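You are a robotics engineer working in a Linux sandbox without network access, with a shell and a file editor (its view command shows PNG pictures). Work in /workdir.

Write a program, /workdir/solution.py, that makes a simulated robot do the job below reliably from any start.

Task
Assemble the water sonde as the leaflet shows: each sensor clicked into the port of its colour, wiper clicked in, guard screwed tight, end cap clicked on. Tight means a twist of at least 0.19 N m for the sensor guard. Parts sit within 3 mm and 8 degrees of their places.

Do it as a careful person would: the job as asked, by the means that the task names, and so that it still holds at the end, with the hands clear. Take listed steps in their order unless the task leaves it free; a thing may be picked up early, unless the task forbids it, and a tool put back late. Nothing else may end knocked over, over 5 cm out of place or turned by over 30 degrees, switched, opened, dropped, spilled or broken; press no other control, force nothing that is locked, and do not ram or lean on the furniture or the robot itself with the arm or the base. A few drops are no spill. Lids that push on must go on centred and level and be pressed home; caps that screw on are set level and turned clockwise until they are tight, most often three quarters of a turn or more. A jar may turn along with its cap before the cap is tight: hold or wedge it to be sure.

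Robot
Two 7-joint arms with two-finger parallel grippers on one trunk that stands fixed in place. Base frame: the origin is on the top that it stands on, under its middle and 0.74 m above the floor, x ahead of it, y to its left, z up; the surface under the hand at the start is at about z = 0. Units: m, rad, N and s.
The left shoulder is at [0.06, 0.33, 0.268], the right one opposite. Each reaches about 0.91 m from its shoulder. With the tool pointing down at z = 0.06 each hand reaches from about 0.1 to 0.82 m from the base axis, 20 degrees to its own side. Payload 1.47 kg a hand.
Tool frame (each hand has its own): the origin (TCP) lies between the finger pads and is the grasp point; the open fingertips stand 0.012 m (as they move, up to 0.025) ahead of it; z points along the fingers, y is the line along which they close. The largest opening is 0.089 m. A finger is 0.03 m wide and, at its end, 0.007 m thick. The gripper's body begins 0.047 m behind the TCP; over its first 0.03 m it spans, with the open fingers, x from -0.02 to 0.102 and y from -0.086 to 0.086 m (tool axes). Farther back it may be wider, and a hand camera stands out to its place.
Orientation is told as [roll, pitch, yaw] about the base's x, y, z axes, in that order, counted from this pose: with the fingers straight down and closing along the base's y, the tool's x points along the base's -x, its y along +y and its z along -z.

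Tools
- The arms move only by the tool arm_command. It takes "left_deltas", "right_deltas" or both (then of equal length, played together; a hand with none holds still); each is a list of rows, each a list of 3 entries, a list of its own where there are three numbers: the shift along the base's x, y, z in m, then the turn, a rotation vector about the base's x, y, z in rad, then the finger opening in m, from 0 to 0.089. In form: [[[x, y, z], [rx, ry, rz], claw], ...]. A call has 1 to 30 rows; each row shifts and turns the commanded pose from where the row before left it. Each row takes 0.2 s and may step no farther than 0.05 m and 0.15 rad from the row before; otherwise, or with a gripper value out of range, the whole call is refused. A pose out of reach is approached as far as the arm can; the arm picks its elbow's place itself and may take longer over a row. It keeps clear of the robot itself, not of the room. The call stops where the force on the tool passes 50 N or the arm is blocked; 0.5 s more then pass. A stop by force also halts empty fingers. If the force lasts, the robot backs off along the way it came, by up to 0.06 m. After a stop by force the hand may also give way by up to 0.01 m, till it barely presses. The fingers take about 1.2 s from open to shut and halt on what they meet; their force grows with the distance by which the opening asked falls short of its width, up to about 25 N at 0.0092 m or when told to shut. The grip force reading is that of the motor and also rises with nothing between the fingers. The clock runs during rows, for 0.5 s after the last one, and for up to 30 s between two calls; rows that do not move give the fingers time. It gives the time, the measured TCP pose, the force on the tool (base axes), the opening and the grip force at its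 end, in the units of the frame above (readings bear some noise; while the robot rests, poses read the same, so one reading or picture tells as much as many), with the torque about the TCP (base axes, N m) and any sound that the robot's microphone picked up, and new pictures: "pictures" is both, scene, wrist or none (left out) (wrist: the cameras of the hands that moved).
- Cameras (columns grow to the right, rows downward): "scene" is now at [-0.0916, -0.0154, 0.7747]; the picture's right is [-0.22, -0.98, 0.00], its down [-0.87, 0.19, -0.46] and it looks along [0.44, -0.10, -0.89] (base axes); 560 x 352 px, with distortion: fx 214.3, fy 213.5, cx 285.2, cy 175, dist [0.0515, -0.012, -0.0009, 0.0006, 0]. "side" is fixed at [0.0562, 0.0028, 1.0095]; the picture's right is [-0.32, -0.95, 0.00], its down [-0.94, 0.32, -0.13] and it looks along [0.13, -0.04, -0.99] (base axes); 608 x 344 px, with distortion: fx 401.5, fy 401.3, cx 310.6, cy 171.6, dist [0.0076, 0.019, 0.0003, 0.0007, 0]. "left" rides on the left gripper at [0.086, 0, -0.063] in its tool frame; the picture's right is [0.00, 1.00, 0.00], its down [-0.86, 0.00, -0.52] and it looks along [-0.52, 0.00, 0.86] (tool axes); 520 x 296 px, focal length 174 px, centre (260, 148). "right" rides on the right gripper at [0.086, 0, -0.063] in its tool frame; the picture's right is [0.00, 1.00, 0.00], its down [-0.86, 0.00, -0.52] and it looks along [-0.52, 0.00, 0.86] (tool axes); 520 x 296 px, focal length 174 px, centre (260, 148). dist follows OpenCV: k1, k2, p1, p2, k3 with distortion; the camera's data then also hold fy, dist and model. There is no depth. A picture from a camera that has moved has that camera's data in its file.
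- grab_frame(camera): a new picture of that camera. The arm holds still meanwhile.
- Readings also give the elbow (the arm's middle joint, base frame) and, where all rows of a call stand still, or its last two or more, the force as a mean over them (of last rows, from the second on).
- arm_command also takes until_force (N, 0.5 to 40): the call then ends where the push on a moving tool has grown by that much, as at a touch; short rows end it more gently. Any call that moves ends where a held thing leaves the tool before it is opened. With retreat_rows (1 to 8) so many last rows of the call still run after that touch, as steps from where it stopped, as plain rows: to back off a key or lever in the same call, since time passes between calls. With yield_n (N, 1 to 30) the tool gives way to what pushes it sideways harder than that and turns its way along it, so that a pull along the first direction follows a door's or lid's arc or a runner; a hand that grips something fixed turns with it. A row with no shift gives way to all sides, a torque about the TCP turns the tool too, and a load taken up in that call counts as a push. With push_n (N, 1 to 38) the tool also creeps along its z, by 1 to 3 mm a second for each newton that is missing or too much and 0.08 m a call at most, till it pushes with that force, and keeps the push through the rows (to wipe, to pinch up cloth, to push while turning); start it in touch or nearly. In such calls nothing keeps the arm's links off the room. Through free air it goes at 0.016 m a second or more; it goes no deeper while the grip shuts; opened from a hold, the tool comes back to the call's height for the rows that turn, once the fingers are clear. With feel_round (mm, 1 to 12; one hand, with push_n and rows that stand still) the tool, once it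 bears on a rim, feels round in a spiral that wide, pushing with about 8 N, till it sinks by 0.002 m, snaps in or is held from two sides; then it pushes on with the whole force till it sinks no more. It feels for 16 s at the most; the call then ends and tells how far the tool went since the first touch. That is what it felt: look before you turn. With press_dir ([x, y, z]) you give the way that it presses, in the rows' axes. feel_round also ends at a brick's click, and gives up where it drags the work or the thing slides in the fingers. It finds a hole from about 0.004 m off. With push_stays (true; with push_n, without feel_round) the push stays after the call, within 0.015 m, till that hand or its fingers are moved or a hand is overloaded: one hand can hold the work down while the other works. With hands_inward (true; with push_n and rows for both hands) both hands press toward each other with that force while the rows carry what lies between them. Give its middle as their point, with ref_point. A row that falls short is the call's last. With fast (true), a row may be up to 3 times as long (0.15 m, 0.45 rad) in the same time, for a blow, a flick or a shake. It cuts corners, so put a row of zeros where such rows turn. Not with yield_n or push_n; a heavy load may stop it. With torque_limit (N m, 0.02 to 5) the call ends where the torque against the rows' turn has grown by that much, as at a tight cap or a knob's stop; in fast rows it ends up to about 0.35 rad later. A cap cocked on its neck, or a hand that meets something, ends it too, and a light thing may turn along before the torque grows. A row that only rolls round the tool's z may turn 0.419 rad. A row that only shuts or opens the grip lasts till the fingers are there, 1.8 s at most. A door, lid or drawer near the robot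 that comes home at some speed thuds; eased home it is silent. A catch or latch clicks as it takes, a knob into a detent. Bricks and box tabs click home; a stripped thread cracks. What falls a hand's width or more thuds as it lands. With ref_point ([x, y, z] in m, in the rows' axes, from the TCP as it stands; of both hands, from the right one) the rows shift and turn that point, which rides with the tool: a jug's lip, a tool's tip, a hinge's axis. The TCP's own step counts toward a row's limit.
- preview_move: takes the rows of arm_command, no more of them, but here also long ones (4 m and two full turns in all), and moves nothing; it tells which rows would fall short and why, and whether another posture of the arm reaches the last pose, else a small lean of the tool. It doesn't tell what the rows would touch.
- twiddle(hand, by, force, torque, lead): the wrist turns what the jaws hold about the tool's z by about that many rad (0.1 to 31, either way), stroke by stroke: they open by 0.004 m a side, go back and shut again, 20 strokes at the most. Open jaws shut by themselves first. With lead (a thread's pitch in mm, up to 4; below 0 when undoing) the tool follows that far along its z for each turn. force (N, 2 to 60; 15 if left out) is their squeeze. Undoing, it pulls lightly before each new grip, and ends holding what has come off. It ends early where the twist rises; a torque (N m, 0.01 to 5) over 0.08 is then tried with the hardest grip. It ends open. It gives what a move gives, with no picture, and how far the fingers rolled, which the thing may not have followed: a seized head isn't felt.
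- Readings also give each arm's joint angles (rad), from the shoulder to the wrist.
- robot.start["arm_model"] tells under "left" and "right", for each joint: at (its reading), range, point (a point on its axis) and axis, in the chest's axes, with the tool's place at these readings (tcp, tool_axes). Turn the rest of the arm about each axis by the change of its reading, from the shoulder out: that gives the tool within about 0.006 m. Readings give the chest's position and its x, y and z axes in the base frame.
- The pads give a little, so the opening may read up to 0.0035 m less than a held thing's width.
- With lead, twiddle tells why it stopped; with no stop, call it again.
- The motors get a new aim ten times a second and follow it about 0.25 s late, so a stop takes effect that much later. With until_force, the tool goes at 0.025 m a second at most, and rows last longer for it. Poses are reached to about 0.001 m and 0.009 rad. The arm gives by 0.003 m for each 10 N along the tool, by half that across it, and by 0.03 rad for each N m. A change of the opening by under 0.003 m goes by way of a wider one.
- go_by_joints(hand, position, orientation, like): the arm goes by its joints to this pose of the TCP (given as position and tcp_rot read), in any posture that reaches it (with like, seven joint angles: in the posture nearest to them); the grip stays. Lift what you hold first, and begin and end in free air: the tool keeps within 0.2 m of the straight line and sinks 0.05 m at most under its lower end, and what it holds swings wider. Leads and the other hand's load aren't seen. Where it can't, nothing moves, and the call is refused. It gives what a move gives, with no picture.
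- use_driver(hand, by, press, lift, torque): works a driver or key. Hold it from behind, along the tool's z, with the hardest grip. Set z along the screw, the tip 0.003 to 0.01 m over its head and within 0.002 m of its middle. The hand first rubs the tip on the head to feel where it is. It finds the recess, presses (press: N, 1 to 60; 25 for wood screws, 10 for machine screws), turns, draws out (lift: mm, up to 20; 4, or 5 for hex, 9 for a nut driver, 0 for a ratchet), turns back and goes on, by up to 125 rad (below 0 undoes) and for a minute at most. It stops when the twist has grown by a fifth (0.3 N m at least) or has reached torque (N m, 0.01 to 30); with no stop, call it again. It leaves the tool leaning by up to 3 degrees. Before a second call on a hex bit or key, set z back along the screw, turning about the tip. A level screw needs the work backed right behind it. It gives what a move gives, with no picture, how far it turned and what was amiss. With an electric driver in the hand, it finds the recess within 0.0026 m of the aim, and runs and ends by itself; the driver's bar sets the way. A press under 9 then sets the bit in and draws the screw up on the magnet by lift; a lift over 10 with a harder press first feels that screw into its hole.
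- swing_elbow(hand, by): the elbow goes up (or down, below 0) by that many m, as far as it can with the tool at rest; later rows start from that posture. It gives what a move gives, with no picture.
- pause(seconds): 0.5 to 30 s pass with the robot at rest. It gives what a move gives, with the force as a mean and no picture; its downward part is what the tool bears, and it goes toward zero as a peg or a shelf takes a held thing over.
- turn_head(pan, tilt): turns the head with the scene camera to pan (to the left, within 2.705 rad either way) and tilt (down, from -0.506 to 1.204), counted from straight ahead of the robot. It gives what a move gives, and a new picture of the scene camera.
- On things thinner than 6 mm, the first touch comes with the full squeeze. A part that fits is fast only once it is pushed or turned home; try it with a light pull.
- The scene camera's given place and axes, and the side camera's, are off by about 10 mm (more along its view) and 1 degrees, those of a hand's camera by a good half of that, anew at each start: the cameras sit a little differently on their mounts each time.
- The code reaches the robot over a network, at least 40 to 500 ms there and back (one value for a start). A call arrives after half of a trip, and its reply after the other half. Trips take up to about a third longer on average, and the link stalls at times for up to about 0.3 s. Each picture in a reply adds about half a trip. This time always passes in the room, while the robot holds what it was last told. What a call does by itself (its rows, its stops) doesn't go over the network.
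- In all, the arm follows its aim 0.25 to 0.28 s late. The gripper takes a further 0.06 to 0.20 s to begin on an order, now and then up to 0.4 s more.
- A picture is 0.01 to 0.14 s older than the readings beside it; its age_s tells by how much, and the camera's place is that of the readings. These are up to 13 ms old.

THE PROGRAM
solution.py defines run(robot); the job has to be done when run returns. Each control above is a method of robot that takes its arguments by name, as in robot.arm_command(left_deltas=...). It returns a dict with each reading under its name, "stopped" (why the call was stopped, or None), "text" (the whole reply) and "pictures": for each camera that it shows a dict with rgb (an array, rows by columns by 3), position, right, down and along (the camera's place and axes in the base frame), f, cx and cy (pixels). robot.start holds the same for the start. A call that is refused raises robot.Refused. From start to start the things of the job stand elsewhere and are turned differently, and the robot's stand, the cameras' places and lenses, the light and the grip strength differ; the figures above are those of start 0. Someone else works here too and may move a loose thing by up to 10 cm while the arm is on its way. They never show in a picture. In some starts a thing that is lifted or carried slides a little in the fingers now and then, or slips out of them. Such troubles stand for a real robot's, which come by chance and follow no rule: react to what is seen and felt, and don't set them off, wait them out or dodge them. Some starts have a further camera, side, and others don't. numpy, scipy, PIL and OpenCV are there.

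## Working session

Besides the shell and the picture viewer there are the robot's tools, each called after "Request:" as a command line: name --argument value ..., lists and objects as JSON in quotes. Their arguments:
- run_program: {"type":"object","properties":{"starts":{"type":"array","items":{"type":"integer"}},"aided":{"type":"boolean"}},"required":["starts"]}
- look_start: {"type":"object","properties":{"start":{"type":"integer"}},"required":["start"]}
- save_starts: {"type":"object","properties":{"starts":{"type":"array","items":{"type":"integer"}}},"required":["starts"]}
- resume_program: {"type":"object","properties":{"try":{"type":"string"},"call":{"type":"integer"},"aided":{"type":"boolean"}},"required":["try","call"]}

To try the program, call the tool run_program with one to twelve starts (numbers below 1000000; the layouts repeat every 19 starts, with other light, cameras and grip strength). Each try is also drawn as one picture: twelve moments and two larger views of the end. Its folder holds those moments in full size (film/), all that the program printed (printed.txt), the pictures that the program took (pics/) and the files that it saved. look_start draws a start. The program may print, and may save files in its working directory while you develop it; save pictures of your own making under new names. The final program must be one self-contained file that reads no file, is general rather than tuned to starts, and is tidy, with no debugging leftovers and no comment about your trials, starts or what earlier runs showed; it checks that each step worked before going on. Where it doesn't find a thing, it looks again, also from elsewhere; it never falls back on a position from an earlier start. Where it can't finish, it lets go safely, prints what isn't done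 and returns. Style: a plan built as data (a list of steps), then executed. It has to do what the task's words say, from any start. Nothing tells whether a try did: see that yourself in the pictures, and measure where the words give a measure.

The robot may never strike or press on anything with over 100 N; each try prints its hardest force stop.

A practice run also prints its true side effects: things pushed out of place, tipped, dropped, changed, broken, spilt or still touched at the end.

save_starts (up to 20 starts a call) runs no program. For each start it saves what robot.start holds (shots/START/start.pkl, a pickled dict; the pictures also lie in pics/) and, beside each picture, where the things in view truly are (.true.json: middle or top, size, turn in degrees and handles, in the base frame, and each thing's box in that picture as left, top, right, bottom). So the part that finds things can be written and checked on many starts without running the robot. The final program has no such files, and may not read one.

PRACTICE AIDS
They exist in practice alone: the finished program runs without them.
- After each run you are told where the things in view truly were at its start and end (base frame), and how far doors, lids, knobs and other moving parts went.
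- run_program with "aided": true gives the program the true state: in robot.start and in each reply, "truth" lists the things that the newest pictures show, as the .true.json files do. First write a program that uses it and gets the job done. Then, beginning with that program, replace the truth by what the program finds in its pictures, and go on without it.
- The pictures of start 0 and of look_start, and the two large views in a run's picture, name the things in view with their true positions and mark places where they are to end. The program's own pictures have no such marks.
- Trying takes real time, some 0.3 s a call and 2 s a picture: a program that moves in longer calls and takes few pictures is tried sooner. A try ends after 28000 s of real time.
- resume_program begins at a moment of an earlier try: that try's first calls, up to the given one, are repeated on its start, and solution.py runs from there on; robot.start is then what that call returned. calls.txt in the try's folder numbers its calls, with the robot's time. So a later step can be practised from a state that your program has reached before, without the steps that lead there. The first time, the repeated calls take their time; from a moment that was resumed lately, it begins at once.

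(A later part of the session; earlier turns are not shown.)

```bash
cd /workdir; cat src/a_geometry.py src/b_parts.py
```

```text
"""Assembles the water sonde: four sensors, the wiper, the guard and the end cap.

Every part is found with the hand cameras, which are first calibrated on the coloured
ports of the sonde body.  Lengths are in metres, angles in radians, forces in newtons.
"""
import contextlib
import functools
import itertools
import math
from collections.abc import Callable
from dataclasses import dataclass, replace

import cv2
import numpy as np
from scipy import ndimage
from scipy.optimize import least_squares
from scipy.spatial.distance import cdist
from scipy.spatial.transform import Rotation

# ---------------------------------------------------------------------------- geometry

X, Y, Z = np.eye(3)
ZERO = np.zeros(3)
FINGERS_DOWN = np.diag([-1.0, 1.0, -1.0])
norm = np.linalg.norm


def unit(v):
    return v / np.maximum(norm(v, axis=-1, keepdims=True), 1e-12)


def turn(rotvec):
    return cv2.Rodrigues(np.asarray(rotvec, float))[0]


def rotvec_of(matrix):
    return Rotation.from_matrix(matrix).as_rotvec()


def angle_between(a, b):
    return math.atan2(norm(np.cross(a, b)), np.dot(a, b))


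def swing(a, b):
    """The shortest rotation that takes direction a to direction b."""
    normal = np.cross(a, b)
    if norm(normal) < 1e-9:
        normal = np.cross(a, X if abs(a[0]) < 0.9 else Y)
    return turn(unit(normal) * angle_between(a, b))


def wrapped(angle):
    return (angle + math.pi) % (2 * math.pi) - math.pi


def heading(angles):
    """Level unit vectors at these angles."""
    return np.stack([np.cos(angles), np.sin(angles), np.zeros_like(angles)], -1)


def round_the_clock(count):
    return np.arange(count) * 2 * math.pi / count


class Pose:
    """A rigid frame with origin p whose axes are the columns of R."""

    def __init__(self, p=ZERO, R=np.eye(3)):
        self.p, self.R = np.array(p, float), np.array(R, float)

    def __matmul__(self, other):
        return Pose(self.p + self.R @ other.p, self.R @ other.R)

    @property
    def axis(self):
        return self.R[:, 2]

    def inverse(self):
        return Pose(-self.R.T @ self.p, self.R.T)

    def to_world(self, points):
        return np.asarray(points) @ self.R.T + self.p

    def to_local(self, points):
        return (np.asarray(points) - self.p) @ self.R

    def shifted(self, shift):
        return Pose(self.p + shift, self.R)

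    def turned(self, rotvec, centre):
        R = turn(rotvec)
        return Pose(centre + R @ (self.p - centre), R @ self.R)

    def toward(self, other, share):
        return Pose(self.p + share * (other.p - self.p),
                    turn(share * rotvec_of(other.R @ self.R.T)) @ self.R)

    def gap(self, other):
        """Distance and angle to another pose."""
        return norm(other.p - self.p), norm(rotvec_of(other.R @ self.R.T))


def slide(a, b):
    """One length for how far a small thing has moved and turned between two poses."""
    distance, angle = a.gap(b)
    return max(distance, 0.03 * angle)


def pointing_down(yaw, lean=0.0, roll=0.0):
    """Tool axes for downward fingers, leant about the closing line and rolled across it."""
    return turn(yaw * Z) @ FINGERS_DOWN @ turn(lean * Y) @ turn(roll * X)


class Chain:
    """Kinematics of one arm."""

    MARGINS = np.array([0.3, 0.08, 0.0, 0.05, 0.3, 0.08, 0.7])
    FREE = [0, 1, 3, 4, 5, 6]

    def __init__(self, start, side):
        model = start["arm_model"][side]
        chest = Pose(start["chest position"], np.array(start["chest axes"]).T)
        self.at = np.array(model["at"])
        self.low, self.high = np.array(model["range"]).T
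        self.points = chest.to_world(model["point"])
        self.axes = unit(np.array(model["axis"]) @ chest.R.T)
        self.tool = chest @ Pose(model["tcp"], np.array(model["tool_axes"]).T)
        self.shoulder = self.points[0]

    def forward(self, joints):
        """The tool's pose, and a point and the axis of each joint."""
        frame, points, axes = Pose(), [], []
        for point, axis, change in zip(self.points, self.axes, joints - self.at):
            points.append(frame.to_world(point))
            axes.append(frame.R @ axis)
            frame = frame.turned(axes[-1] * change, points[-1])
        return frame @ self.tool, np.array(points), np.array(axes)

    def links(self, joints):
        """Points along the arm, from the elbow to the back of the gripper."""
        tool, points, _ = self.forward(joints)
        corners = [points[3], points[5], points[6], tool.to_world(-0.15 * Z)]
        return np.vstack([np.linspace(a, b, 7) for a, b in itertools.pairwise(corners)])

    def solve(self, pose):
        """Joint angles for this tool pose with the elbow up, or None if out of easy reach."""
        reach = pose.p - 0.25 * pose.axis - self.shoulder
        bearing = math.atan2(reach[1], reach[0])
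        joints = np.array([bearing * self.axes[0, 2], -0.3, 0.0, 2.3, 0.0, 1.1, 0.0])
        first, _, axes = self.forward(joints)
        twist = rotvec_of(swing(pose.axis, first.axis) @ pose.R @ first.R.T)
        joints[6] = twist @ axes[6]
        for _ in range(40):
            tool, points, axes = self.forward(joints)
            error = np.r_[pose.p - tool.p, 0.3 * rotvec_of(pose.R @ tool.R.T)]
            if norm(error) < 2e-4:
                joints[6] = wrapped(joints[6])
                inside = (joints > self.low + self.MARGINS) & (joints < self.high - self.MARGINS)
                return joints if inside.all() else None
            slopes = np.hstack([np.cross(axes, tool.p - points), 0.3 * axes])[self.FREE]
            step = np.linalg.solve(slopes @ slopes.T + 1e-5 * np.eye(6), slopes @ error)
            joints[self.FREE] += step * min(1.0, 0.35 / abs(step).max())
        return None


# ---------------------------------------------------------------------------- the kit

HUES = {"red": 0, "copper": 21, "yellow": 50, "green": 138, "blue": 226}  # degrees
SENSOR_LENGTHS = {"green": 0.067, "red": 0.073, "yellow": 0.079, "blue": 0.085}
BOARD_HEIGHT = 0.010
FACE_HEIGHT = 0.108  # of the face that holds the ports
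PORT_CIRCLE = 0.0165
PORT_RING = (0.0049, 0.0078)
STUB = 0.011  # so deep a sensor or the wiper sits in its port or in the rack
GUARD_DEPTH = 0.012  # so far under the face the guard's foot is when it is screwed home
THREAD_PITCH = 0.002
THREAD_TURNS = 2
GUARD_LENGTH = 0.118
CAP_PLUG = 0.006


@dataclass(frozen=True)
class Drum:
    """A cylinder between two heights on the z axis."""

    low: float
    high: float
    radius: float
    colour: str = "any"


BODY = [Drum(-0.098, -0.082, 0.070), Drum(-0.082, -0.060, 0.036), Drum(-0.060, 0.0, 0.0295)]
RACK = [Drum(-0.005, STUB - 0.002, 0.019)]  # its stretch round one hole


@dataclass
class Solid:
    """Drums on a common axis, at some pose."""

    pose: Pose
    drums: list

    def sizes(self):
        return np.array([(d.low, d.high, d.radius) for d in self.drums]).T[:, :, None]

    def distance(self, points):
        """How far outside the solid each point lies."""
        local = self.pose.to_local(points)
        low, high, radius = self.sizes()
        beside = norm(local[:, :2], axis=1) - radius
        beyond = np.maximum(low - local[:, 2], local[:, 2] - high)
        outside = np.hypot(np.maximum(beside, 0), np.maximum(beyond, 0))
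        return (outside + np.minimum(np.maximum(beside, beyond), 0)).min(0)

    def rims(self):
        """Points round both ends of every drum."""
        spokes = heading(round_the_clock(16))
        return self.pose.to_world(np.vstack(
            [spokes * d.radius + height * Z for d in self.drums for height in (d.low, d.high)]))

    def first_hit(self, eye, points):
        """For rays from the eye through the points: the first drum met (or -1) and its distance."""
        rays, eye = unit(points - eye) @ self.pose.R + 1e-12, self.pose.to_local(eye)
        low, high, radius = self.sizes()
        a, b = (rays[:, :2] ** 2).sum(1), rays[:, :2] @ eye[:2]
        square = b * b - a * (eye[:2] @ eye[:2] - radius ** 2)
        root = np.sqrt(np.maximum(square, 0))
        ends = (low - eye[2]) / rays[:, 2], (high - eye[2]) / rays[:, 2]
        enter = np.maximum((-b - root) / a, np.minimum(*ends))
        leave = np.minimum((-b + root) / a, np.maximum(*ends))
        depth = np.where((square > 0) & (0 < enter) & (enter < leave), enter, np.inf)
        return np.where(np.isfinite(depth.min(0)), depth.argmin(0), -1), depth.min(0)

    def outline(self, eye):
        """The colour borders that the eye sees: points, outward normals and the colour inside."""
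        local_eye = self.pose.to_local(eye)
        bearing, distance = math.atan2(local_eye[1], local_eye[0]), norm(local_eye[:2])
        points, tangents, owners = [], [], []
        for index, drum in enumerate(self.drums):
            spokes = heading(round_the_clock(max(16, round(drum.radius * 2000))))
            curves = [(spokes * drum.radius + height * Z, np.cross(Z, spokes))
                      for height in (drum.low, drum.high)]
            if distance > 1.1 * drum.radius:
                line = np.arange(drum.low + 0.002, drum.high - 0.001, 0.0025)[:, None] * Z
                flanks = heading(bearing + np.array([-1, 1]) * math.acos(drum.radius / distance))
                curves += [(line + flank * drum.radius, 0 * line + Z) for flank in flanks]
            for curve, tangent in curves:
                points.append(curve)
                tangents.append(tangent)
                owners += [index] * len(curve)
        points = self.pose.to_world(np.vstack(points))
        normals = unit(np.cross(points - eye, np.vstack(tangents) @ self.pose.R.T))
        behind, ahead = (self.first_hit(eye, points + shift * normals)[0] for shift in (-1e-4, 1e-4))
        reverse = behind != owners
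        normals[reverse] *= -1
        inside, outside = np.where(reverse, ahead, behind), np.where(reverse, behind, ahead)
        colours = np.array([d.colour for d in self.drums] + ["none"])
        inner, outer = colours[inside], colours[outside]
        distinct = (outer == "none") | ((inner != "black") & (outer != "bars") & (inner != outer))
        keep = (inside == owners) & (inner != "any") & (inner != "bars") & distinct
        return points[keep], normals[keep], inner[keep]


@dataclass(eq=False)
class Part:
    """A loose part.  Its frame has the origin at the foot and z toward the top."""

    name: str
    colour: str
    drums: list
    width: float  # where it is gripped
    bite: float  # how far down from the top the fingertips reach
    gap: float  # air wanted between the part and each open finger
    push: float  # force with which it is put in its place
    plunge: float  # how deep it goes into its place
    trifles: tuple = (0.003, 0.0, 0.0)  # for each try, the slide in the fingers that is ignored
    clicks: bool = True
    arm: Solid = None  # a piece that stands out along the part's x
    pose: Pose = None  # where it was last seen
    seat: Pose = None  # where it is to be put
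    holder: Pose = None  # where it stood in the rack
    seated: bool = False

    @property
    def length(self):
        return self.drums[-1].high

    @property
    def radius(self):
        return max(d.radius for d in self.drums)

    @property
    def plumb(self):
        """The tilt that is too slight to be told from standing upright."""
        return 0.003 / self.length

    @property
    def stands(self):
        return self.pose.axis[2] > 0.7

    @property
    def wide(self):
        """The opening with which the fingers come down round it."""
        return self.width + 2 * self.gap

    @property
    def loose(self):
        """The opening with which they leave it."""
        return self.width + self.gap

    @property
    def painted(self):
        return [d for d in self.drums if d.colour in (self.colour, "bars")]

    def middle(self, pose):
        return pose.to_world(self.length / 2 * Z)

    def top(self, pose):
        return pose.to_world(self.length * Z)

    def solids(self, pose):
        trunk = [Solid(pose, self.drums)]
        return trunk + [Solid(pose @ self.arm.pose, self.arm.drums)] if self.arm else trunk


def make_parts():
    """The loose parts by name."""
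    stub = Drum(0.0, STUB, 0.0035)
    parts = [Part(f"{colour} sensor", colour,
                  [stub, Drum(STUB, 0.020, 0.0066), Drum(0.020, top - 0.0055, 0.0066, colour),
                   Drum(top - 0.0055, top - 0.0007, 0.0066, "black"),
                   Drum(top - 0.0002, top, 0.0035, "pale")],
                  width=0.014, bite=0.015, gap=0.008, push=10, plunge=STUB)
             for colour, top in SENSOR_LENGTHS.items()]
    parts += [
        Part("wiper", "black",
             [stub, Drum(STUB, 0.089, 0.0055, "black"), Drum(0.089, 0.105, 0.007, "black")],
             width=0.015, bite=0.015, gap=0.008, push=10, plunge=STUB,
             arm=Solid(Pose(0.095 * Z, swing(Z, X)), [Drum(0.005, 0.0212, 0.0033, "black")])),
        Part("guard", "copper",
             [Drum(0.0, 0.0275, 0.0293, "copper"), Drum(0.0275, 0.0875, 0.028, "bars"),
              Drum(0.0875, GUARD_LENGTH, 0.0294, "copper")],
             width=0.059, bite=0.033, gap=0.013, push=6, plunge=GUARD_DEPTH,
             trifles=(0.002, 0.0, 0.0), clicks=False),
        Part("end cap", "black",
             [Drum(0.0, 0.007, 0.024, "black"), Drum(0.007, 0.0105, 0.0295, "black"),
              Drum(0.0105, 0.028, 0.0102, "black")],
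             width=0.022, bite=0.0135, gap=0.010, push=22, plunge=CAP_PLUG, trifles=(0.006,))]
    return {part.name: part for part in parts}


# ---------------------------------------------------------------------------- the gripper

WIDE_OPEN = 0.089
LENS = np.array([0.086, 0.0, -0.063])  # the hand camera's place in the tool frame


def fingertip(opening):
    """How far the fingertips stand ahead of the TCP; they swing on links as they open."""
    return math.sqrt(0.055 ** 2 - (opening / 2 - 0.009) ** 2) - 0.030


def gripper_boxes(opening):
    """Boxes that hold the fingers, the housing and the camera, as ranges along the tool's axes."""
    tip, pad = fingertip(opening), opening / 2
    finger = [(0.015, 0.0075, tip - 0.012, tip), (0.016, 0.012, tip - 0.036, tip - 0.012),
              (0.016, 0.024, tip - 0.048, tip - 0.036), (0.019, 0.042, -0.077, tip - 0.048)]
    boxes = [((-half, half), (side * pad, side * (pad + thickness)), (back, front))
             for half, thickness, back, front in finger for side in (-1, 1)]
    return boxes + [((-0.02, 0.02), (-0.03, 0.03), (-0.077, -0.047)),
                    ((0.06, 0.104), (-0.047, 0.047), (-0.077, -0.047)),
                    ((-0.04, 0.104), (-0.06, 0.06), (-0.16, -0.077))]


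@functools.cache
def gripper_points(opening):
    """Points all over the gripper's surface, in the tool frame."""
    points = []
    for box in gripper_boxes(opening):
        step = 0.004 if box[2][1] > -0.005 else 0.013
        counts = [math.ceil(abs(b - a) / step) + 1 for a, b in box]
        grid = np.stack(np.meshgrid(*(np.linspace(a, b, n) for (a, b), n in zip(box, counts)),
                                    indexing="ij"), -1)
        surface = np.ones(counts, bool)
        surface[1:-1, 1:-1, 1:-1] = False
        points.append(grid[surface])
    return np.vstack(points)
```

```bash
cd /workdir; cat src/d_hand.py src/e_bench.py
```

```text
# ---------------------------------------------------------------------------- moving

CREEP = 0.002  # per row; the arm is at its most exact in such short steps
TOUCH = 4.0
LIGHT_PULL = 10.0


class Hitch(Exception):
    """A step did not go as meant; it may be tried again."""


class Hand:
    """One arm with its gripper and camera."""

    def __init__(self, robot, side):
        self.robot, self.side = robot, side
        self.chain = Chain(robot.start, side)
        self.reply = robot.start
        self.bias = ZERO  # added to its readings, so that both hands agree on places
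        self.camera_error = Pose()
        self.aim = self.pose  # the commanded pose, from which rows are counted
        self.claw = WIDE_OPEN
        self.load = None  # the part in its fingers
        self.hold = None  # that part's pose in the tool frame
        self.clicked = False  # whether a click was heard since it took that part
        self.outward = Y * np.sign(self.chain.shoulder[1])
        self.home = Pose(0.36 * X + 0.45 * self.outward + 0.30 * Z, pointing_down(math.pi))

    def send(self, control, **arguments):
        self.reply = control(**arguments)
        self.clicked |= any(word in str(self.reply.get("heard")) for word in ("snap", "click"))

    def send_rows(self, rows, **options):
        self.send(self.robot.arm_command, **{f"{self.side}_deltas": list(rows)}, **options)

    def reading(self, name):
        return np.array(self.reply[f"{self.side}_{name}"])

    @property
    def pose(self):
        axes = Rotation.from_euler("xyz", self.reading("tcp_rot")).as_matrix() @ FINGERS_DOWN
        return Pose(self.reading("position") + self.bias, axes)

    @property
    def load_pose(self):
        return self.pose @ self.hold

    def grips(self, part):
        return abs(self.reading("opening") - part.width) < 0.004

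    def underside(self, pose):
        """Height of the lowest point of the gripper and its load at this pose."""
        solids = self.load.solids(pose @ self.hold) if self.load else []
        points = [pose.to_world(gripper_points(self.claw))] + [solid.rims() for solid in solids]
        return np.vstack(points)[:, 2].min()

    def facing(self, place):
        """The yaw at which the wrist is untwisted over this place."""
        back = self.chain.shoulder - place
        return math.atan2(back[1], back[0])

    def rows(self, poses, stride):
        """Rows that lead from the commanded pose through these poses, each with its end pose."""
        rows, last = [], self.aim
        for pose in poses:
            distance, angle = last.gap(pose)
            count = max(1, math.ceil(distance / stride - 0.01), math.ceil(angle / 0.14))
            shift, spin = (pose.p - last.p) / count, rotvec_of(pose.R @ last.R.T) / count
            rows += [([shift.tolist(), spin.tolist(), self.claw], last.toward(pose, k / count))
                     for k in range(1, count + 1)]
            last = pose
        return rows

    def play(self, poses, stride=0.04, **options):
        """Moves through the poses.  Returns whether a touch or a torque ended the move early."""
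        rows = self.rows(poses + poses[-1:], stride)
        for first in range(0, len(rows), 30):
            deltas, ends = zip(*rows[first:first + 30])
            self.send_rows(deltas, **options)
            stop = self.reply["stopped"] or ""
            short = any("out of reach" in key for key in self.reply)
            if "row's line" in stop:
                line = [a.toward(b, share) for a, b in zip((self.aim, *ends), ends)
                        for share in np.linspace(0, 1, 60)]
                self.aim = line[norm([pose.p for pose in line] - self.pose.p, axis=1).argmin()]
            else:
                self.aim = self.pose if stop or short or "push_n" in options else ends[-1]
            if self.load and ("left the tool" in stop or not self.grips(self.load)):
                raise Hitch(f"the {self.load.name} slipped out of the fingers")
            if short or (stop and "asked" not in stop):
                raise Hitch(f"the {self.side} hand fell short: {stop or 'out of reach'}")
            if stop:
                return True
        return False

    def set_claw(self, opening):
        self.claw = opening
        self.play([self.aim])

    def lower_to(self, pose):
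        """Comes down gently on a pose, less the offset that the readings show on the way.

        Returns whether it got there without touching anything.
        """
        offset = ZERO
        for height, stride, share in ((0.022, 0.005, 0), (0.010, CREEP, 1), (0.006, CREEP, 1 / 2),
                                      (0.003, CREEP, 1 / 3), (0.0, CREEP, 0)):
            if self.play([pose.shifted(height * Z - offset)], stride, until_force=TOUCH):
                return False
            offset = offset + share * (self.pose.p - self.aim.p - offset)
        return True

    def press_into(self, goal, plunge, push):
        """Lowers the load into a place of this depth; returns whether it came to bear on anything."""
        tool = self.lined_up(goal)
        self.lower_to(tool.shifted((plunge + 0.003) * Z))
        depth = self.aim.p[2] - tool.p[2] + 0.013
        return self.play([self.aim.shifted(-depth * Z)], CREEP, until_force=push)

    def feel_round(self, push):
        """Spirals with the load pressed on a rim, till it sinks in."""
        self.send_rows([[[0, 0, 0], [0, 0, 0], self.claw]] * 3,
                       push_n=push, feel_round=4, press_dir=[0, 0, -1])
        self.aim = self.pose

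    def lift_off(self):
        """Lifts the load a little; returns whether it came free under a light pull."""
        return not self.play([self.aim.shifted(0.016 * Z)], 2 * CREEP, until_force=LIGHT_PULL)

    def grasp(self, part):
        """Shuts the fingers on the part, which they bring midway between them."""
        hold = self.pose.inverse() @ part.pose
        self.set_claw(0.0)
        if not self.grips(part):
            self.set_claw(part.wide)
            raise Hitch(f"the fingers did not get hold of the {part.name}")
        pinch = hold.to_world((part.length - part.bite / 2) * Z)
        square = swing(hold.axis, unit(hold.axis * (X + Z)))
        self.load, self.hold = part, hold.turned(rotvec_of(square), pinch).shifted(-pinch * Y)
        self.clicked = False

    def lined_up(self, goal):
        """The tool pose nearest to the present one that has the load at the goal."""
        now = self.aim @ self.hold
        if not (self.load.arm and goal is self.load.seat):
            goal = Pose(goal.p, swing(now.axis, goal.axis) @ now.R)
        return goal @ self.hold.inverse()

    def withdraw(self, part, height):
        """Lets go of the part and lifts the fingers off it."""
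        self.set_claw(part.loose)
        rise = max(part.bite + 0.012, height - self.underside(self.aim))
        self.play([self.aim.shifted(rise * Z)], 2 * CREEP)
        self.claw = WIDE_OPEN

    def twist(self):
        """The torque on the tool about the vertical, as a mean of several readings."""
        torques = []
        for _ in range(3):
            self.send(self.robot.pause, seconds=0.5)
            torques.append(self.reading("moment")[2])
        return np.mean(torques)

    def add_bias(self, shift):
        self.bias, self.aim = self.bias + shift, self.aim.shifted(shift)

    def go_by_joints(self, pose):
        """Goes to a pose in free air and there takes the posture with the elbow up."""
        self.send(self.robot.go_by_joints, hand=self.side, position=(pose.p - self.bias).tolist(),
                  orientation=Rotation.from_matrix(pose.R @ FINGERS_DOWN).as_euler("xyz").tolist(),
                  like=self.chain.solve(pose).tolist())
        self.aim = self.pose if self.reply["stopped"] else pose


# ---------------------------------------------------------------------------- planning

HEADROOM = 0.145  # higher than any loose part stands
LINK_RADIUS = 0.055
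WIPER_FLATS = [1, 11, 13, 23]  # grips, out of 24, that meet flats of its head and miss its arm


def cheapest_first(options):
    """Those pairs of a cost and a choice whose cost is finite, in its order."""
    return sorted((option for option in options if option[0] < math.inf), key=lambda o: o[0])


class Bench:
    """What is known to be on the table, and the hand poses that keep clear of it."""

    def __init__(self, hands):
        self.hands = hands
        self.parts = make_parts()
        self.face = None  # pose of the face with the ports
        self.fixtures = [Solid(Pose(), [Drum(0.0, 0.16, 0.105), Drum(0.16, 0.85, 0.08)])]
        self.fixtures += [Solid(Pose(hand.chain.shoulder * (X + Y)), [Drum(0.0, 0.32, 0.066)])
                          for hand in hands]

    def place_sonde(self, ports):
        """Sets every part's seat.  As in the leaflet, the wiper points between green and blue."""
        centre, port = ports.mean(0), dict(zip(SENSOR_LENGTHS, ports))
        between = port["green"] + port["blue"] - 2 * centre
        self.face = Pose(centre, turn(math.atan2(between[1], between[0]) * Z))
        self.fixtures.append(Solid(self.face, BODY))
        guard_top = centre + (GUARD_LENGTH - GUARD_DEPTH) * Z
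        for part in self.parts.values():
            mouth = guard_top if part.name == "end cap" else port.get(part.colour, centre)
            part.seat = Pose(mouth - part.plunge * Z, self.face.R)

    def other(self, hand):
        return next(h for h in self.hands if h is not hand)

    def nearest_first(self, place):
        return sorted(self.hands, key=lambda hand: norm(place - hand.chain.shoulder))

    def solids(self, but=None):
        known = [part for part in self.parts.values() if part.pose and part is not but]
        return self.fixtures + [solid for part in known for solid in part.solids(part.pose)]

    def strays(self, but):
        """The other parts that still stand about freely."""
        return [p for p in self.parts.values() if not (p.holder or p.seated or p is but)]

    def ceiling(self):
        """A height at which the way is free all over the table."""
        tops = [part.seat.p[2] + part.length for part in self.parts.values() if part.seated]
        return max([HEADROOM] + [top + 0.014 for top in tops])

    def aloft(self, hand, pose):
        return pose.shifted(max(0.0, self.ceiling() - hand.underside(pose)) * Z)

    def way(self, hand, goal):
        """Poses that lead up, over everything as the joints find it easiest, and down to the goal."""
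        start, end = self.aloft(hand, hand.aim), self.aloft(hand, goal)
        first, last = hand.chain.solve(start), hand.chain.solve(end)
        over = []
        if first is not None and last is not None:
            count = math.ceil(abs(last - first).max() / 0.12)
            for share in np.arange(1, count) / count:
                pose = hand.chain.forward(first + share * (last - first))[0]
                pose.p[2] = start.toward(end, share).p[2]
                over.append(self.aloft(hand, pose))
        return [start, *over, end, goal]

    def room(self, points, but=None):
        """The least distance from the points to any known thing or the bounds of the work space.

        Those bounds leave out the leaflet, which leans back from behind the board.
        """
        ahead, aside, _ = (points - self.face.p).T
        leaflet = np.maximum(0.58 * points[:, 2] - 0.81 * (ahead - 0.22), abs(aside) - 0.24)
        bounds = min(leaflet.min(), 0.42 - ahead.max(), 0.68 - abs(aside).max())
        return min(bounds, *(solid.distance(points).min() for solid in self.solids(but)))

    def strain(self, hand, pose):
        """How awkward the pose is for the arm; infinite if out of reach or without room for it."""
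        joints = hand.chain.solve(pose) if pose.p @ hand.outward > -0.19 else None
        if joints is None or joints[5] < 0.3:
            return math.inf
        links = hand.chain.links(joints)
        if min(self.room(links), links[:, 2].min() - BOARD_HEIGHT) < LINK_RADIUS + 0.01:
            return math.inf
        return 0.3 * joints[6] ** 2 + 0.3 * joints[4] ** 2 + 6 * norm(pose.p - hand.chain.shoulder)

    def apart(self, hand, pose):
        """The air between this hand at the pose and the other one as it stands."""
        def balls(arm, tool, joints):
            gripper, links = tool.to_world(gripper_points(arm.claw)[::3]), arm.chain.links(joints)
            return np.vstack([gripper, links]), np.r_[0 * gripper[:, 0], 0 * links[:, 0] + LINK_RADIUS]

        other = self.other(hand)
        if (joints := hand.chain.solve(pose)) is None:
            return 0.0
        mine, my_radii = balls(hand, pose, joints)
        theirs, their_radii = balls(other, other.pose, other.reading("joint angles"))
        return (cdist(mine, theirs) - my_radii[:, None] - their_radii).min()

    def viewpoint(self, hand, place, twist, at, leans=(0.0, -0.3, -0.5, 0.3), roll=0.0):
        """A free pose over the loose parts from which the place lies about at `at` from the tool."""
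        for extra, lean in itertools.product((0.0, 0.03, 0.06, 0.1), leans):
            axes = pointing_down(hand.facing(place) + twist, lean, roll)
            pose = Pose(place - axes @ at, axes)
            pose = pose.shifted((max(0.0, HEADROOM - hand.underside(pose)) + extra) * Z)
            if (self.room(pose.to_world(gripper_points(WIDE_OPEN))) > 0.015
                    and self.strain(hand, pose) + self.strain(hand, self.aloft(hand, pose)) < math.inf):
                return pose
        return None

    def lookout(self, watcher, place):
        """A pose from which to see what the other hand holds at this place, from its side."""
        closing_line = self.other(watcher).pose.R[:, 1]
        options = []
        for distance, twist in itertools.product((0.15, 0.19, 0.24), np.linspace(-2.6, 2.6, 19)):
            yaw = watcher.facing(place) + twist
            axes = pointing_down(yaw, -0.35)
            pose = self.aloft(watcher, Pose(place + distance * axes @ unit(LENS), axes))
            cost = self.strain(watcher, pose) + 20 * distance - 5 * abs(heading(yaw) @ closing_line)
            options.append((cost, pose))
        return next((pose for _, pose in cheapest_first(options)
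                     if all(self.apart(watcher, p) > 0.05 for p in self.way(watcher, pose)[::-1])), None)

    def grips(self, part, lean, by_middle):
        """Tool poses all round the part's top or middle, leant by so much from its axis."""
        pose, shut = part.pose, gripper_points(part.width)
        past = min(0.015, 0.75 * part.width / 2)
        pivot = part.middle(pose) if by_middle else pose.to_world((part.length - part.bite + past) * Z)
        if part.stands:
            frame = pose.R if part.arm else swing(Z, pose.axis) @ self.face.R
            up, level = pose.axis, pivot @ pose.axis - past
        else:
            across = unit(np.cross(Z, pose.axis))
            frame = np.column_stack([np.cross(across, pose.axis), across, pose.axis])
            up, level = Z, pivot[2] - part.width / 2 + 0.0015
        spins = round_the_clock(24 if part.stands else 2)
        for spin in spins[WIPER_FLATS] if part.arm and part.stands else spins:
            axes = frame @ pointing_down(spin, lean)
            tool = Pose(pivot + (past - fingertip(part.width)) * axes[:, 2], axes)
            yield tool.shifted(max(0.0, level - (tool.to_world(shut) @ up).min()) * up)

    def cost(self, hand, part, tool, opening, needed):
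        """How hard it is to bring the gripper down to this pose and open it so far."""
        points = tool.to_world(np.vstack([gripper_points(part.width), gripper_points(opening)]))
        room = self.room(points, but=part)
        if room < needed or points[:, 2].min() < 0 or tool.axis[2] > 0.3:
            return math.inf
        over = tool.shifted(max(0.0, self.ceiling() + part.length - tool.p[2]) * Z)
        cramped = math.exp(-room / 0.003) + 0.3 * math.exp(-room / 0.012)
        return self.strain(hand, tool) + self.strain(hand, over) + 8 * cramped

    def placing(self, hand, part, hold, goal):
        """The best tool pose that has the held part at the goal, and its cost."""
        spins = [0.0] if part.arm and goal is part.seat else round_the_clock(24)
        back = hold.inverse()
        straight = 0.0 if part.arm else math.atan2(back.R[1, 1], back.R[0, 1])
        tools = [goal @ Pose(ZERO, turn((spin - straight) * Z)) @ back for spin in spins]
        costs = [self.cost(hand, part, tool, part.loose, 0.0005) for tool in tools]
        return tools[np.argmin(costs)], min(costs)

    def transfer(self, part, goal):
        """The hand and the grip with which the part can be brought to the goal, or None."""
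        if part.stands:
            leans = (0.0, 0.2, 0.4, 0.6)
        else:
            leans = (0.8, 1.0, 1.2) if goal.axis[2] > 0.7 else (1.57, 1.85, 1.3, 2.1, 1.05)
        for size, hand in itertools.product(leans, self.nearest_first(part.pose.p)):
            options = []
            for lean in {size, -size}:
                grips = [(self.cost(hand, part, grip, part.wide, 0.002), grip)
                         for grip in self.grips(part, lean, by_middle=goal.axis[2] < 0.7)]
                for cost, grip in cheapest_first(grips)[:2 if part.arm else 1]:
                    cost += self.placing(hand, part, grip.inverse() @ part.pose, goal)[1]
                    options.append((cost, grip))
            for _, grip in cheapest_first(options):
                return hand, grip
        return None

    def free_spots(self, part):
        """Places on the board with room for the part, the nearest first."""
        spots = [self.face.p * (X + Y) + np.array([ahead, aside, BOARD_HEIGHT])
                 for ahead in (0.11, 0.02) for aside in (-0.17, -0.24, 0.17, 0.24)]
        return sorted((spot for spot in spots if self.room(spot[None], but=part) > 0.07),
                      key=lambda spot: norm(spot - part.pose.p))

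    def rests(self, part):
        """Poses at which to set the part down: upright, or lying so that it is easy to stand up."""
        spots = self.free_spots(part)
        upright = [part.holder] if part.holder else [Pose(spot) for spot in spots]
        lying = [Pose(spot + part.radius * Z + part.length / 2 * X, swing(Z, -X))
                 for spot in spots if spot[0] > self.face.p[0] + 0.1]
        return upright if part.stands else upright + lying
```

```bash
cd /workdir; cat src/f_job.py
```

```text
# ---------------------------------------------------------------------------- the job

SURE = 0.5  # support from which a part counts as seen
TIGHT = 0.19  # N m
TIGHTENING = 0.30  # N m
STROKE = 2.6  # by so much the wrist turns the guard in one grip
SEAT_SHIFT, SEAT_TILT = 0.003, math.radians(8)
ATTEMPTS = 7
TABLE = (0.3 * X, (0.28, 0.75))  # its middle and how far it reaches along x and y

# Places (ahead, outward) from which each hand looks over its half of the table.
SURVEY = [(0.38, 0.18), (0.44, 0.42), (0.30, 0.50), (0.48, 0.16), (0.28, 0.17)]

# Twist, lean and roll of the tool, and where the ports are to lie from it.
CALIBRATION = [(0.0, 0.0, 0.0, (0.02, 0.0, 0.12)),
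               (-1.6, 0.0, 0.0, (0.06, 0.0, 0.055)),
               (-0.8, 0.0, 0.35, (0.03, -0.05, 0.065)),
               (0.0, -0.45, 0.0, (0.075, 0.0, 0.07)),
               (0.0, 0.3, 0.0, (-0.02, 0.0, 0.06)),
               (0.8, 0.0, -0.35, (0.03, 0.05, 0.065)),
               (1.6, 0.0, 0.0, (0.06, 0.0, 0.055))]


class Job:
    """The steps of the assembly and the skills that they share."""

    def __init__(self, robot):
        self.robot = robot
        self.hands = [Hand(robot, "left"), Hand(robot, "right")]
        self.bench = Bench(self.hands)
        self.parts = self.bench.parts
        self.screwed = 0.0  # how far the guard has been turned on its thread

    # ------------------------------------------------------------ getting about

    def travel(self, hand, goal):
        hand.play(self.bench.way(hand, goal))

    def park(self, hand):
        if hand.aim.gap(hand.home)[0] > 0.01:
            self.travel(hand, hand.home)
        if hand.claw < WIDE_OPEN:
            hand.set_claw(WIDE_OPEN)
        if abs(hand.reading("joint angles") - hand.chain.solve(hand.home)).max() > 0.3:
            hand.go_by_joints(hand.home)

    def call_on(self, hand):
        """Leaves the table to this hand."""
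        self.park(self.bench.other(hand))

    # ------------------------------------------------------------ finding things

    def look(self, hand):
        data = self.robot.grab_frame(camera=hand.side)["pictures"][hand.side]
        return Picture(data, hand, [(h.pose, float(h.reading("opening"))) for h in self.hands])

    def surveys(self):
        """Pairs of pictures of the whole table, each pair from other places."""
        for hand in self.hands:
            self.park(hand)
        for ahead, outward in SURVEY:
            pictures = []
            for hand in self.hands:
                self.call_on(hand)
                self.travel(hand, Pose(ahead * X + outward * hand.outward + 0.30 * Z, hand.home.R))
                pictures.append(self.look(hand))
            yield pictures

    def look_round(self, place):
        """Close pictures of a place from three sides."""
        def viewpoints(hand):
            poses = [self.bench.viewpoint(hand, place, twist, (0.005, 0.0, 0.1))
                     for twist in (-0.9, 0.0, 0.9)]
            return [pose for pose in poses if pose]

        hand, poses = max(((hand, viewpoints(hand)) for hand in self.bench.nearest_first(place)),
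                          key=lambda option: len(option[1]))
        self.call_on(hand)
        pictures = []
        for pose in poses:
            self.travel(hand, pose)
            pictures.append(self.look(hand))
        return pictures

    def sightings(self, part, pictures, near, reach):
        """Poses at which the pictures may show the part, with their support, the best first."""
        others = self.bench.solids(but=part)
        roughs = list(likely_poses(part, pictures, near, reach, 4))
        found = [match(part, rough, pictures, others) for rough in roughs + [part.pose] if rough]
        found = [(pose, share) for pose, share in found
                 if self.bench.room(part.middle(pose)[None], but=part) > 0.003
                 and part.solids(pose)[0].rims()[:, 2].min() > -0.008]
        return sorted(found, key=lambda sighting: -sighting[1])

    def recognise(self, part, pictures, near, reach):
        """Notes where the part is if the pictures clearly show it; returns whether they do."""
        found = self.sightings(part, pictures, near, reach)
        if found and found[0][1] > SURE:
            part.pose = found[0][0]
            return True
        return False

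    def guesses(self, part):
        """Where to look for the part: where it was, where the surveys show it, then everywhere."""
        if part.pose:
            yield part.pose
        for pictures in self.surveys():
            for pose, share in self.sightings(part, pictures, *TABLE)[:2]:
                if share > 0.7 * SURE:
                    yield pose
        for aside, ahead in itertools.product((0.15, -0.15, 0.4, -0.4), (0.4, 0.18)):
            yield Pose(ahead * X + (self.bench.face.p[1] + aside) * Y)

    def find(self, part):
        """Measures the part's pose from close by."""
        for part.pose in self.guesses(part):
            for _ in range(3):
                place = part.middle(part.pose)
                pictures = self.look_round(place)
                if len(pictures) < 2 or not self.recognise(part, pictures, place, 0.16):
                    break
                if norm(part.middle(part.pose) - place) < 0.03:
                    part.pose = settled(part, part.pose, pictures, self.bench.solids(but=part))
                    return
        raise Hitch(f"the {part.name} is nowhere to be seen")

    def gone(self, part, pictures):
        """Whether the pictures show the place where the part was, but not the part."""
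        screens = self.bench.solids(but=part)
        in_view = sum(len(e.points) for e in part_edges(part, part.pose, pictures, screens, 0))
        return in_view > 40 and fit(part, part.pose, pictures, screens, leeway=0.001)[1] < 0.3

    def note_strays(self, pictures, near, but):
        """Notes whether the guard or the end cap has been moved to near this place."""
        for part in self.bench.strays(but):
            for rough in likely_poses(part, pictures, near, 0.12, 2):
                pose, share = fit(part, rough, pictures, self.bench.solids(but=part), turns=Z[None])
                news = not part.pose or norm(part.middle(pose) - part.middle(part.pose)) > 0.015
                if news and share > 1.2 * SURE:
                    part.pose = pose

    def inspect(self, hand, trifle):
        """Looks with both cameras how the load sits; returns how far it slid, if over a trifle."""
        part, pose, watcher = hand.load, hand.load_pose, self.bench.other(hand)
        if post := self.bench.lookout(watcher, part.middle(pose)):
            self.travel(watcher, post)
        pictures = [self.look(h) for h in self.hands]
        self.park(watcher)
        slid = pose_in_fingers(part, pose, hand.pose, pictures, self.bench.solids(but=part))
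        if slide(pose, slid) < trifle:
            return 0.0
        hand.hold = hand.pose.inverse() @ slid
        return slide(pose, slid)

    def check_seat(self, part):
        """Looks at a part that has gone into its place, and objects if it is seen to be off."""
        pictures = self.look_round(part.middle(part.seat))
        pose, share = match(part, part.seat, pictures, self.bench.solids(but=part))
        part.pose = pose if share > SURE else part.seat
        if (norm(part.top(part.pose) - part.top(part.seat)) > SEAT_SHIFT
                or angle_between(part.pose.axis, Z) > SEAT_TILT):
            raise Hitch(f"the {part.name} does not sit right")
        part.pose = Pose(part.seat.p, swing(part.pose.axis, Z) @ part.pose.R)

    # ------------------------------------------------------------ handling things

    def seize(self, part, hand, grip):
        """Brings the fingers down round the part, watching for things that move, and shuts them."""
        self.call_on(hand)
        hand.claw = part.wide
        self.travel(hand, self.bench.aloft(hand, grip.shifted(0.04 * Z)))
        for height in np.linspace(hand.aim.p[2] - grip.p[2], 0.022, 3):
            if hand.play([grip.shifted(height * Z)], 0.005, until_force=TOUCH):
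                raise Hitch(f"the hand met something on its way down to the {part.name}")
            pictures = [self.look(hand)]
            if self.gone(part, pictures):
                raise Hitch(f"the {part.name} is no longer where it was")
            self.note_strays(pictures, grip.p, but=part)
            if self.bench.cost(hand, part, grip, part.wide, -0.002) == math.inf:
                raise Hitch(f"something now bars the way to the {part.name}")
        if not hand.lower_to(grip) and hand.pose.p[2] > grip.p[2] + 0.004:
            raise Hitch(f"the fingers met something on their way down to the {part.name}")
        if self.gone(part, [self.look(hand)]):
            raise Hitch(f"the {part.name} is not between the fingers")
        hand.grasp(part)

    def pick(self, part, hand, grip):
        self.seize(part, hand, grip)
        if not hand.lift_off():
            self.let_go(hand)
            raise Hitch(f"the {part.name} does not come free")
        part.seated = False

    def let_go(self, hand):
        part = hand.load
        part.pose, hand.load = hand.load_pose, None
        hand.withdraw(part, self.bench.ceiling())

    def carry(self, hand, goal, trifle):
        """Brings the load over the goal and makes sure how it sits in the fingers."""
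        for _ in range(3):
            tool, cost = self.bench.placing(hand, hand.load, hand.hold, goal)
            if cost == math.inf:
                raise Hitch(f"the {hand.load.name} sits too badly in the fingers")
            self.travel(hand, self.bench.aloft(hand, tool).shifted(0.01 * Z))
            if self.inspect(hand, trifle) < 0.005:
                return

    def place(self, hand, goal):
        """Puts the load in its seat or on a rest, and lets go of it."""
        part = hand.load
        seating = goal is part.seat
        plunge, push = (part.plunge, part.push) if seating else (STUB, 5)

        def arrived():
            if seating and part.clicks:
                return hand.clicked
            return bears and hand.load_pose.p[2] < goal.p[2] + plunge - 0.004

        for trifle in part.trifles:
            self.carry(hand, goal, trifle)
            bears = hand.press_into(goal, plunge, push)
            if bears and not arrived() and (seating or goal is part.holder):
                hand.feel_round(push)
            if arrived():
                part.seated = seating
                return self.let_go(hand)
        raise Hitch(f"the {part.name} does not go down into place")

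    def move_aside(self, part):
        """Moves the part to a rest; returns whether there is a way to do so."""
        for rest in self.bench.rests(part):
            if choice := self.bench.transfer(part, rest):
                self.pick(part, *choice)
                self.place(choice[0], rest)
                return True
        return False

    def make_room(self, part):
        """Moves away what stands close to the part; returns whether anything was moved."""
        for stray in self.bench.strays(but=part):
            if norm((stray.middle(stray.pose) - part.middle(part.pose))[:2]) < 0.11:
                self.find(stray)
                if self.move_aside(stray):
                    return True
        return False

    def fetch(self, part):
        """Takes the part in a grip with which it can be put in its seat; returns the hand."""
        for _ in range(4):
            self.find(part)
            if part.stands and (choice := self.bench.transfer(part, part.seat)):
                self.pick(part, *choice)
                return choice[0]
            if not (self.move_aside(part) or self.make_room(part)):
                break
        raise Hitch(f"the {part.name} lies where no hand can grip it well")

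    def unload(self, hand):
        """Sets the load on a rest, or failing that lowers it till it touches the board."""
        part = hand.load
        for rest in self.bench.rests(part)[:3]:
            if hand.load and hand.grips(part):
                with contextlib.suppress(Hitch):
                    self.place(hand, rest)
        if hand.load and hand.grips(part):
            spot = max(self.bench.free_spots(part), key=lambda spot: spot @ hand.outward)
            tool = Pose(spot, pointing_down(hand.facing(spot)))
            self.travel(hand, self.bench.aloft(hand, tool))
            hand.play([tool], 0.005, until_force=TOUCH)
            self.let_go(hand)
        elif hand.load:
            part.pose, hand.load = Pose(hand.load_pose.p * (X + Y)), None

    def recover(self):
        """Gets both hands empty and out of the way after a hitch."""
        for hand in sorted(self.hands, key=lambda h: (h.load is not None, -abs(h.pose.p[1]))):
            if hand.load:
                self.unload(hand)
            self.park(hand)

    # ------------------------------------------------------------ the steps

    def unfold(self):
        for hand in sorted(self.hands, key=lambda h: -h.pose.p @ h.outward):
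            hand.go_by_joints(hand.home)
        if any(hand.pose.gap(hand.home)[0] > 0.02 for hand in self.hands):
            raise Hitch("the arms did not reach their starting posture")

    def measure_ports(self, hand, near):
        """Calibrates the hand's camera on the ports; returns their places, or None."""
        self.call_on(hand)
        sightings = []
        for twist, lean, roll, at in CALIBRATION:
            if pose := self.bench.viewpoint(hand, near, twist, at, [lean], roll):
                self.travel(hand, pose)
                picture = self.look(hand)
                if (rings := see_ports(picture, near, 0.055)) is not None:
                    sightings.append((picture, rings))
        if len(sightings) < 5:
            return None
        ports, miss = calibrate(hand, sightings)
        return ports if miss < 1.0 else None

    def find_sonde(self):
        """Finds the ports, calibrates both cameras on them, and so learns each part's place."""
        left, right = self.hands
        for picture in itertools.chain.from_iterable(self.surveys()):
            rings = see_ports(picture, 0.28 * X + FACE_HEIGHT * Z, (0.17, 0.35))
            if rings is None:
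                continue
            self.bench.face = Pose(rings.mean(0))
            if (ports := self.measure_ports(left, rings.mean(0))) is None:
                continue
            if (again := self.measure_ports(right, ports.mean(0))) is not None:
                right.add_bias((ports - again).mean(0))
                return self.bench.place_sonde(ports)
        raise Hitch("the sonde's ports are nowhere to be seen")

    def take_stock(self):
        """Finds all the loose parts, so that the hands can keep clear of them."""
        racked = [part for part in self.parts.values() if part.plunge == STUB]
        coloured = [part for part in self.parts.values() if part.colour in HUES]
        for pictures in self.surveys():
            for part in coloured + [self.parts["end cap"]]:
                if not part.pose:
                    self.recognise(part, pictures, *TABLE)
            if all(part.pose for part in coloured):
                break
        else:
            raise Hitch("not all parts are to be seen")
        rack = np.mean([part.middle(part.pose) for part in racked if part.pose], 0)
        pictures = self.look_round(rack)
        for part in racked:
            if not self.recognise(part, pictures, rack, 0.14):
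                self.find(part)
            part.holder = Pose(part.pose.p, swing(part.pose.axis, Z) @ part.pose.R)
        self.bench.fixtures += [Solid(part.holder, RACK) for part in racked]

    def click_in(self, name):
        part = self.parts[name]
        self.place(self.fetch(part), part.seat)
        self.check_seat(part)

    def turn_wiper(self):
        """The wiper can spin in the fingers; this turns it in its port to point as in the leaflet."""
        wiper = self.parts["wiper"]
        for _ in range(3):
            error = rotvec_of(wiper.seat.R @ wiper.pose.R.T)[2]
            if abs(error) < SEAT_TILT / 2 or not (choice := self.bench.transfer(wiper, wiper.seat)):
                return
            hand = choice[0]
            self.seize(wiper, *choice)
            hand.play([hand.aim.turned(error * Z, wiper.seat.p)], torque_limit=0.15)
            self.let_go(hand)
            self.check_seat(wiper)

    def set_guard(self):
        guard = self.parts["guard"]
        self.place(self.fetch(guard), guard.seat)

    def screw_stroke(self, hand):
        """Grips the guard and turns it clockwise as far as it goes; returns the twist reached."""
        guard = self.parts["guard"]
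        turns_left = max(0.0, THREAD_TURNS - self.screwed / (2 * math.pi))
        top = guard.seat.p + (GUARD_LENGTH + turns_left * THREAD_PITCH) * Z
        grip = Pose(top - (guard.bite - fingertip(guard.width) - 0.003) * Z,
                    pointing_down(hand.facing(top) + STROKE / 2))
        hand.claw = guard.wide
        self.travel(hand, self.bench.aloft(hand, grip))
        if not hand.lower_to(grip):
            raise Hitch("the fingers met something on their way down to the guard")
        try:
            hand.set_claw(0.0)
            if not hand.grips(guard):
                raise Hitch("the guard is not between the fingers")
            at_rest, twists = hand.twist(), [0.0]
            if hand.play([hand.aim.turned(-STROKE * Z, hand.aim.p)], push_n=4, torque_limit=0.15):
                twists.append(hand.twist() - at_rest)
                while twists[-1] < TIGHTENING and len(twists) < 12:
                    hand.play([hand.aim.turned(-0.06 * Z, hand.aim.p)])
                    twists.append(hand.twist() - at_rest)
            return max(twists)
        finally:
            self.screwed += grip.gap(hand.pose)[1]
            hand.withdraw(guard, self.bench.ceiling())

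    def screw_guard(self):
        face = self.bench.face
        hand = min(self.hands, key=lambda h: abs(norm(face.p - h.chain.shoulder) - 0.46))
        self.call_on(hand)
        if not any(self.screw_stroke(hand) > (TIGHT + TIGHTENING) / 2 for _ in range(10)):
            raise Hitch("the guard does not get tight")
        self.check_seat(self.parts["guard"])

    def clear_away(self):
        for hand in self.hands:
            self.park(hand)

    def carry_out(self, step):
        """Tries a step till it has worked, clearing up after each hitch; returns whether it did."""
        setbacks = (Hitch, self.robot.Refused)
        for _ in range(ATTEMPTS):
            try:
                step.action(self, *step.arguments)
                return True
            except setbacks as hitch:
                print(f"While trying to {step.words}: {hitch}.")
            for _ in range(3):
                with contextlib.suppress(*setbacks):
                    self.recover()
                    break
        return False


@dataclass(frozen=True)
class Step:
    words: str
    action: Callable
    arguments: tuple = ()


PLAN = [
    Step("bring the arms into their working posture", Job.unfold),
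    Step("find the sonde's ports", Job.find_sonde),
    Step("find the loose parts", Job.take_stock),
    *(Step(f"click the {colour} sensor into the {colour} port", Job.click_in, (f"{colour} sensor",))
      for colour in SENSOR_LENGTHS),
    Step("click the wiper in", Job.click_in, ("wiper",)),
    Step("point the wiper as in the leaflet", Job.turn_wiper),
    Step("set the guard on its thread", Job.set_guard),
    Step("screw the guard tight", Job.screw_guard),
    Step("click the end cap on", Job.click_in, ("end cap",)),
    Step("take the hands away", Job.clear_away),
]


def run(robot):
    job = Job(robot)
    for number, step in enumerate(PLAN):
        if not job.carry_out(step):
            print("Not done: " + "; ".join(left.words for left in PLAN[number:]) + ".")
            return
    print("The sonde is assembled.")
```

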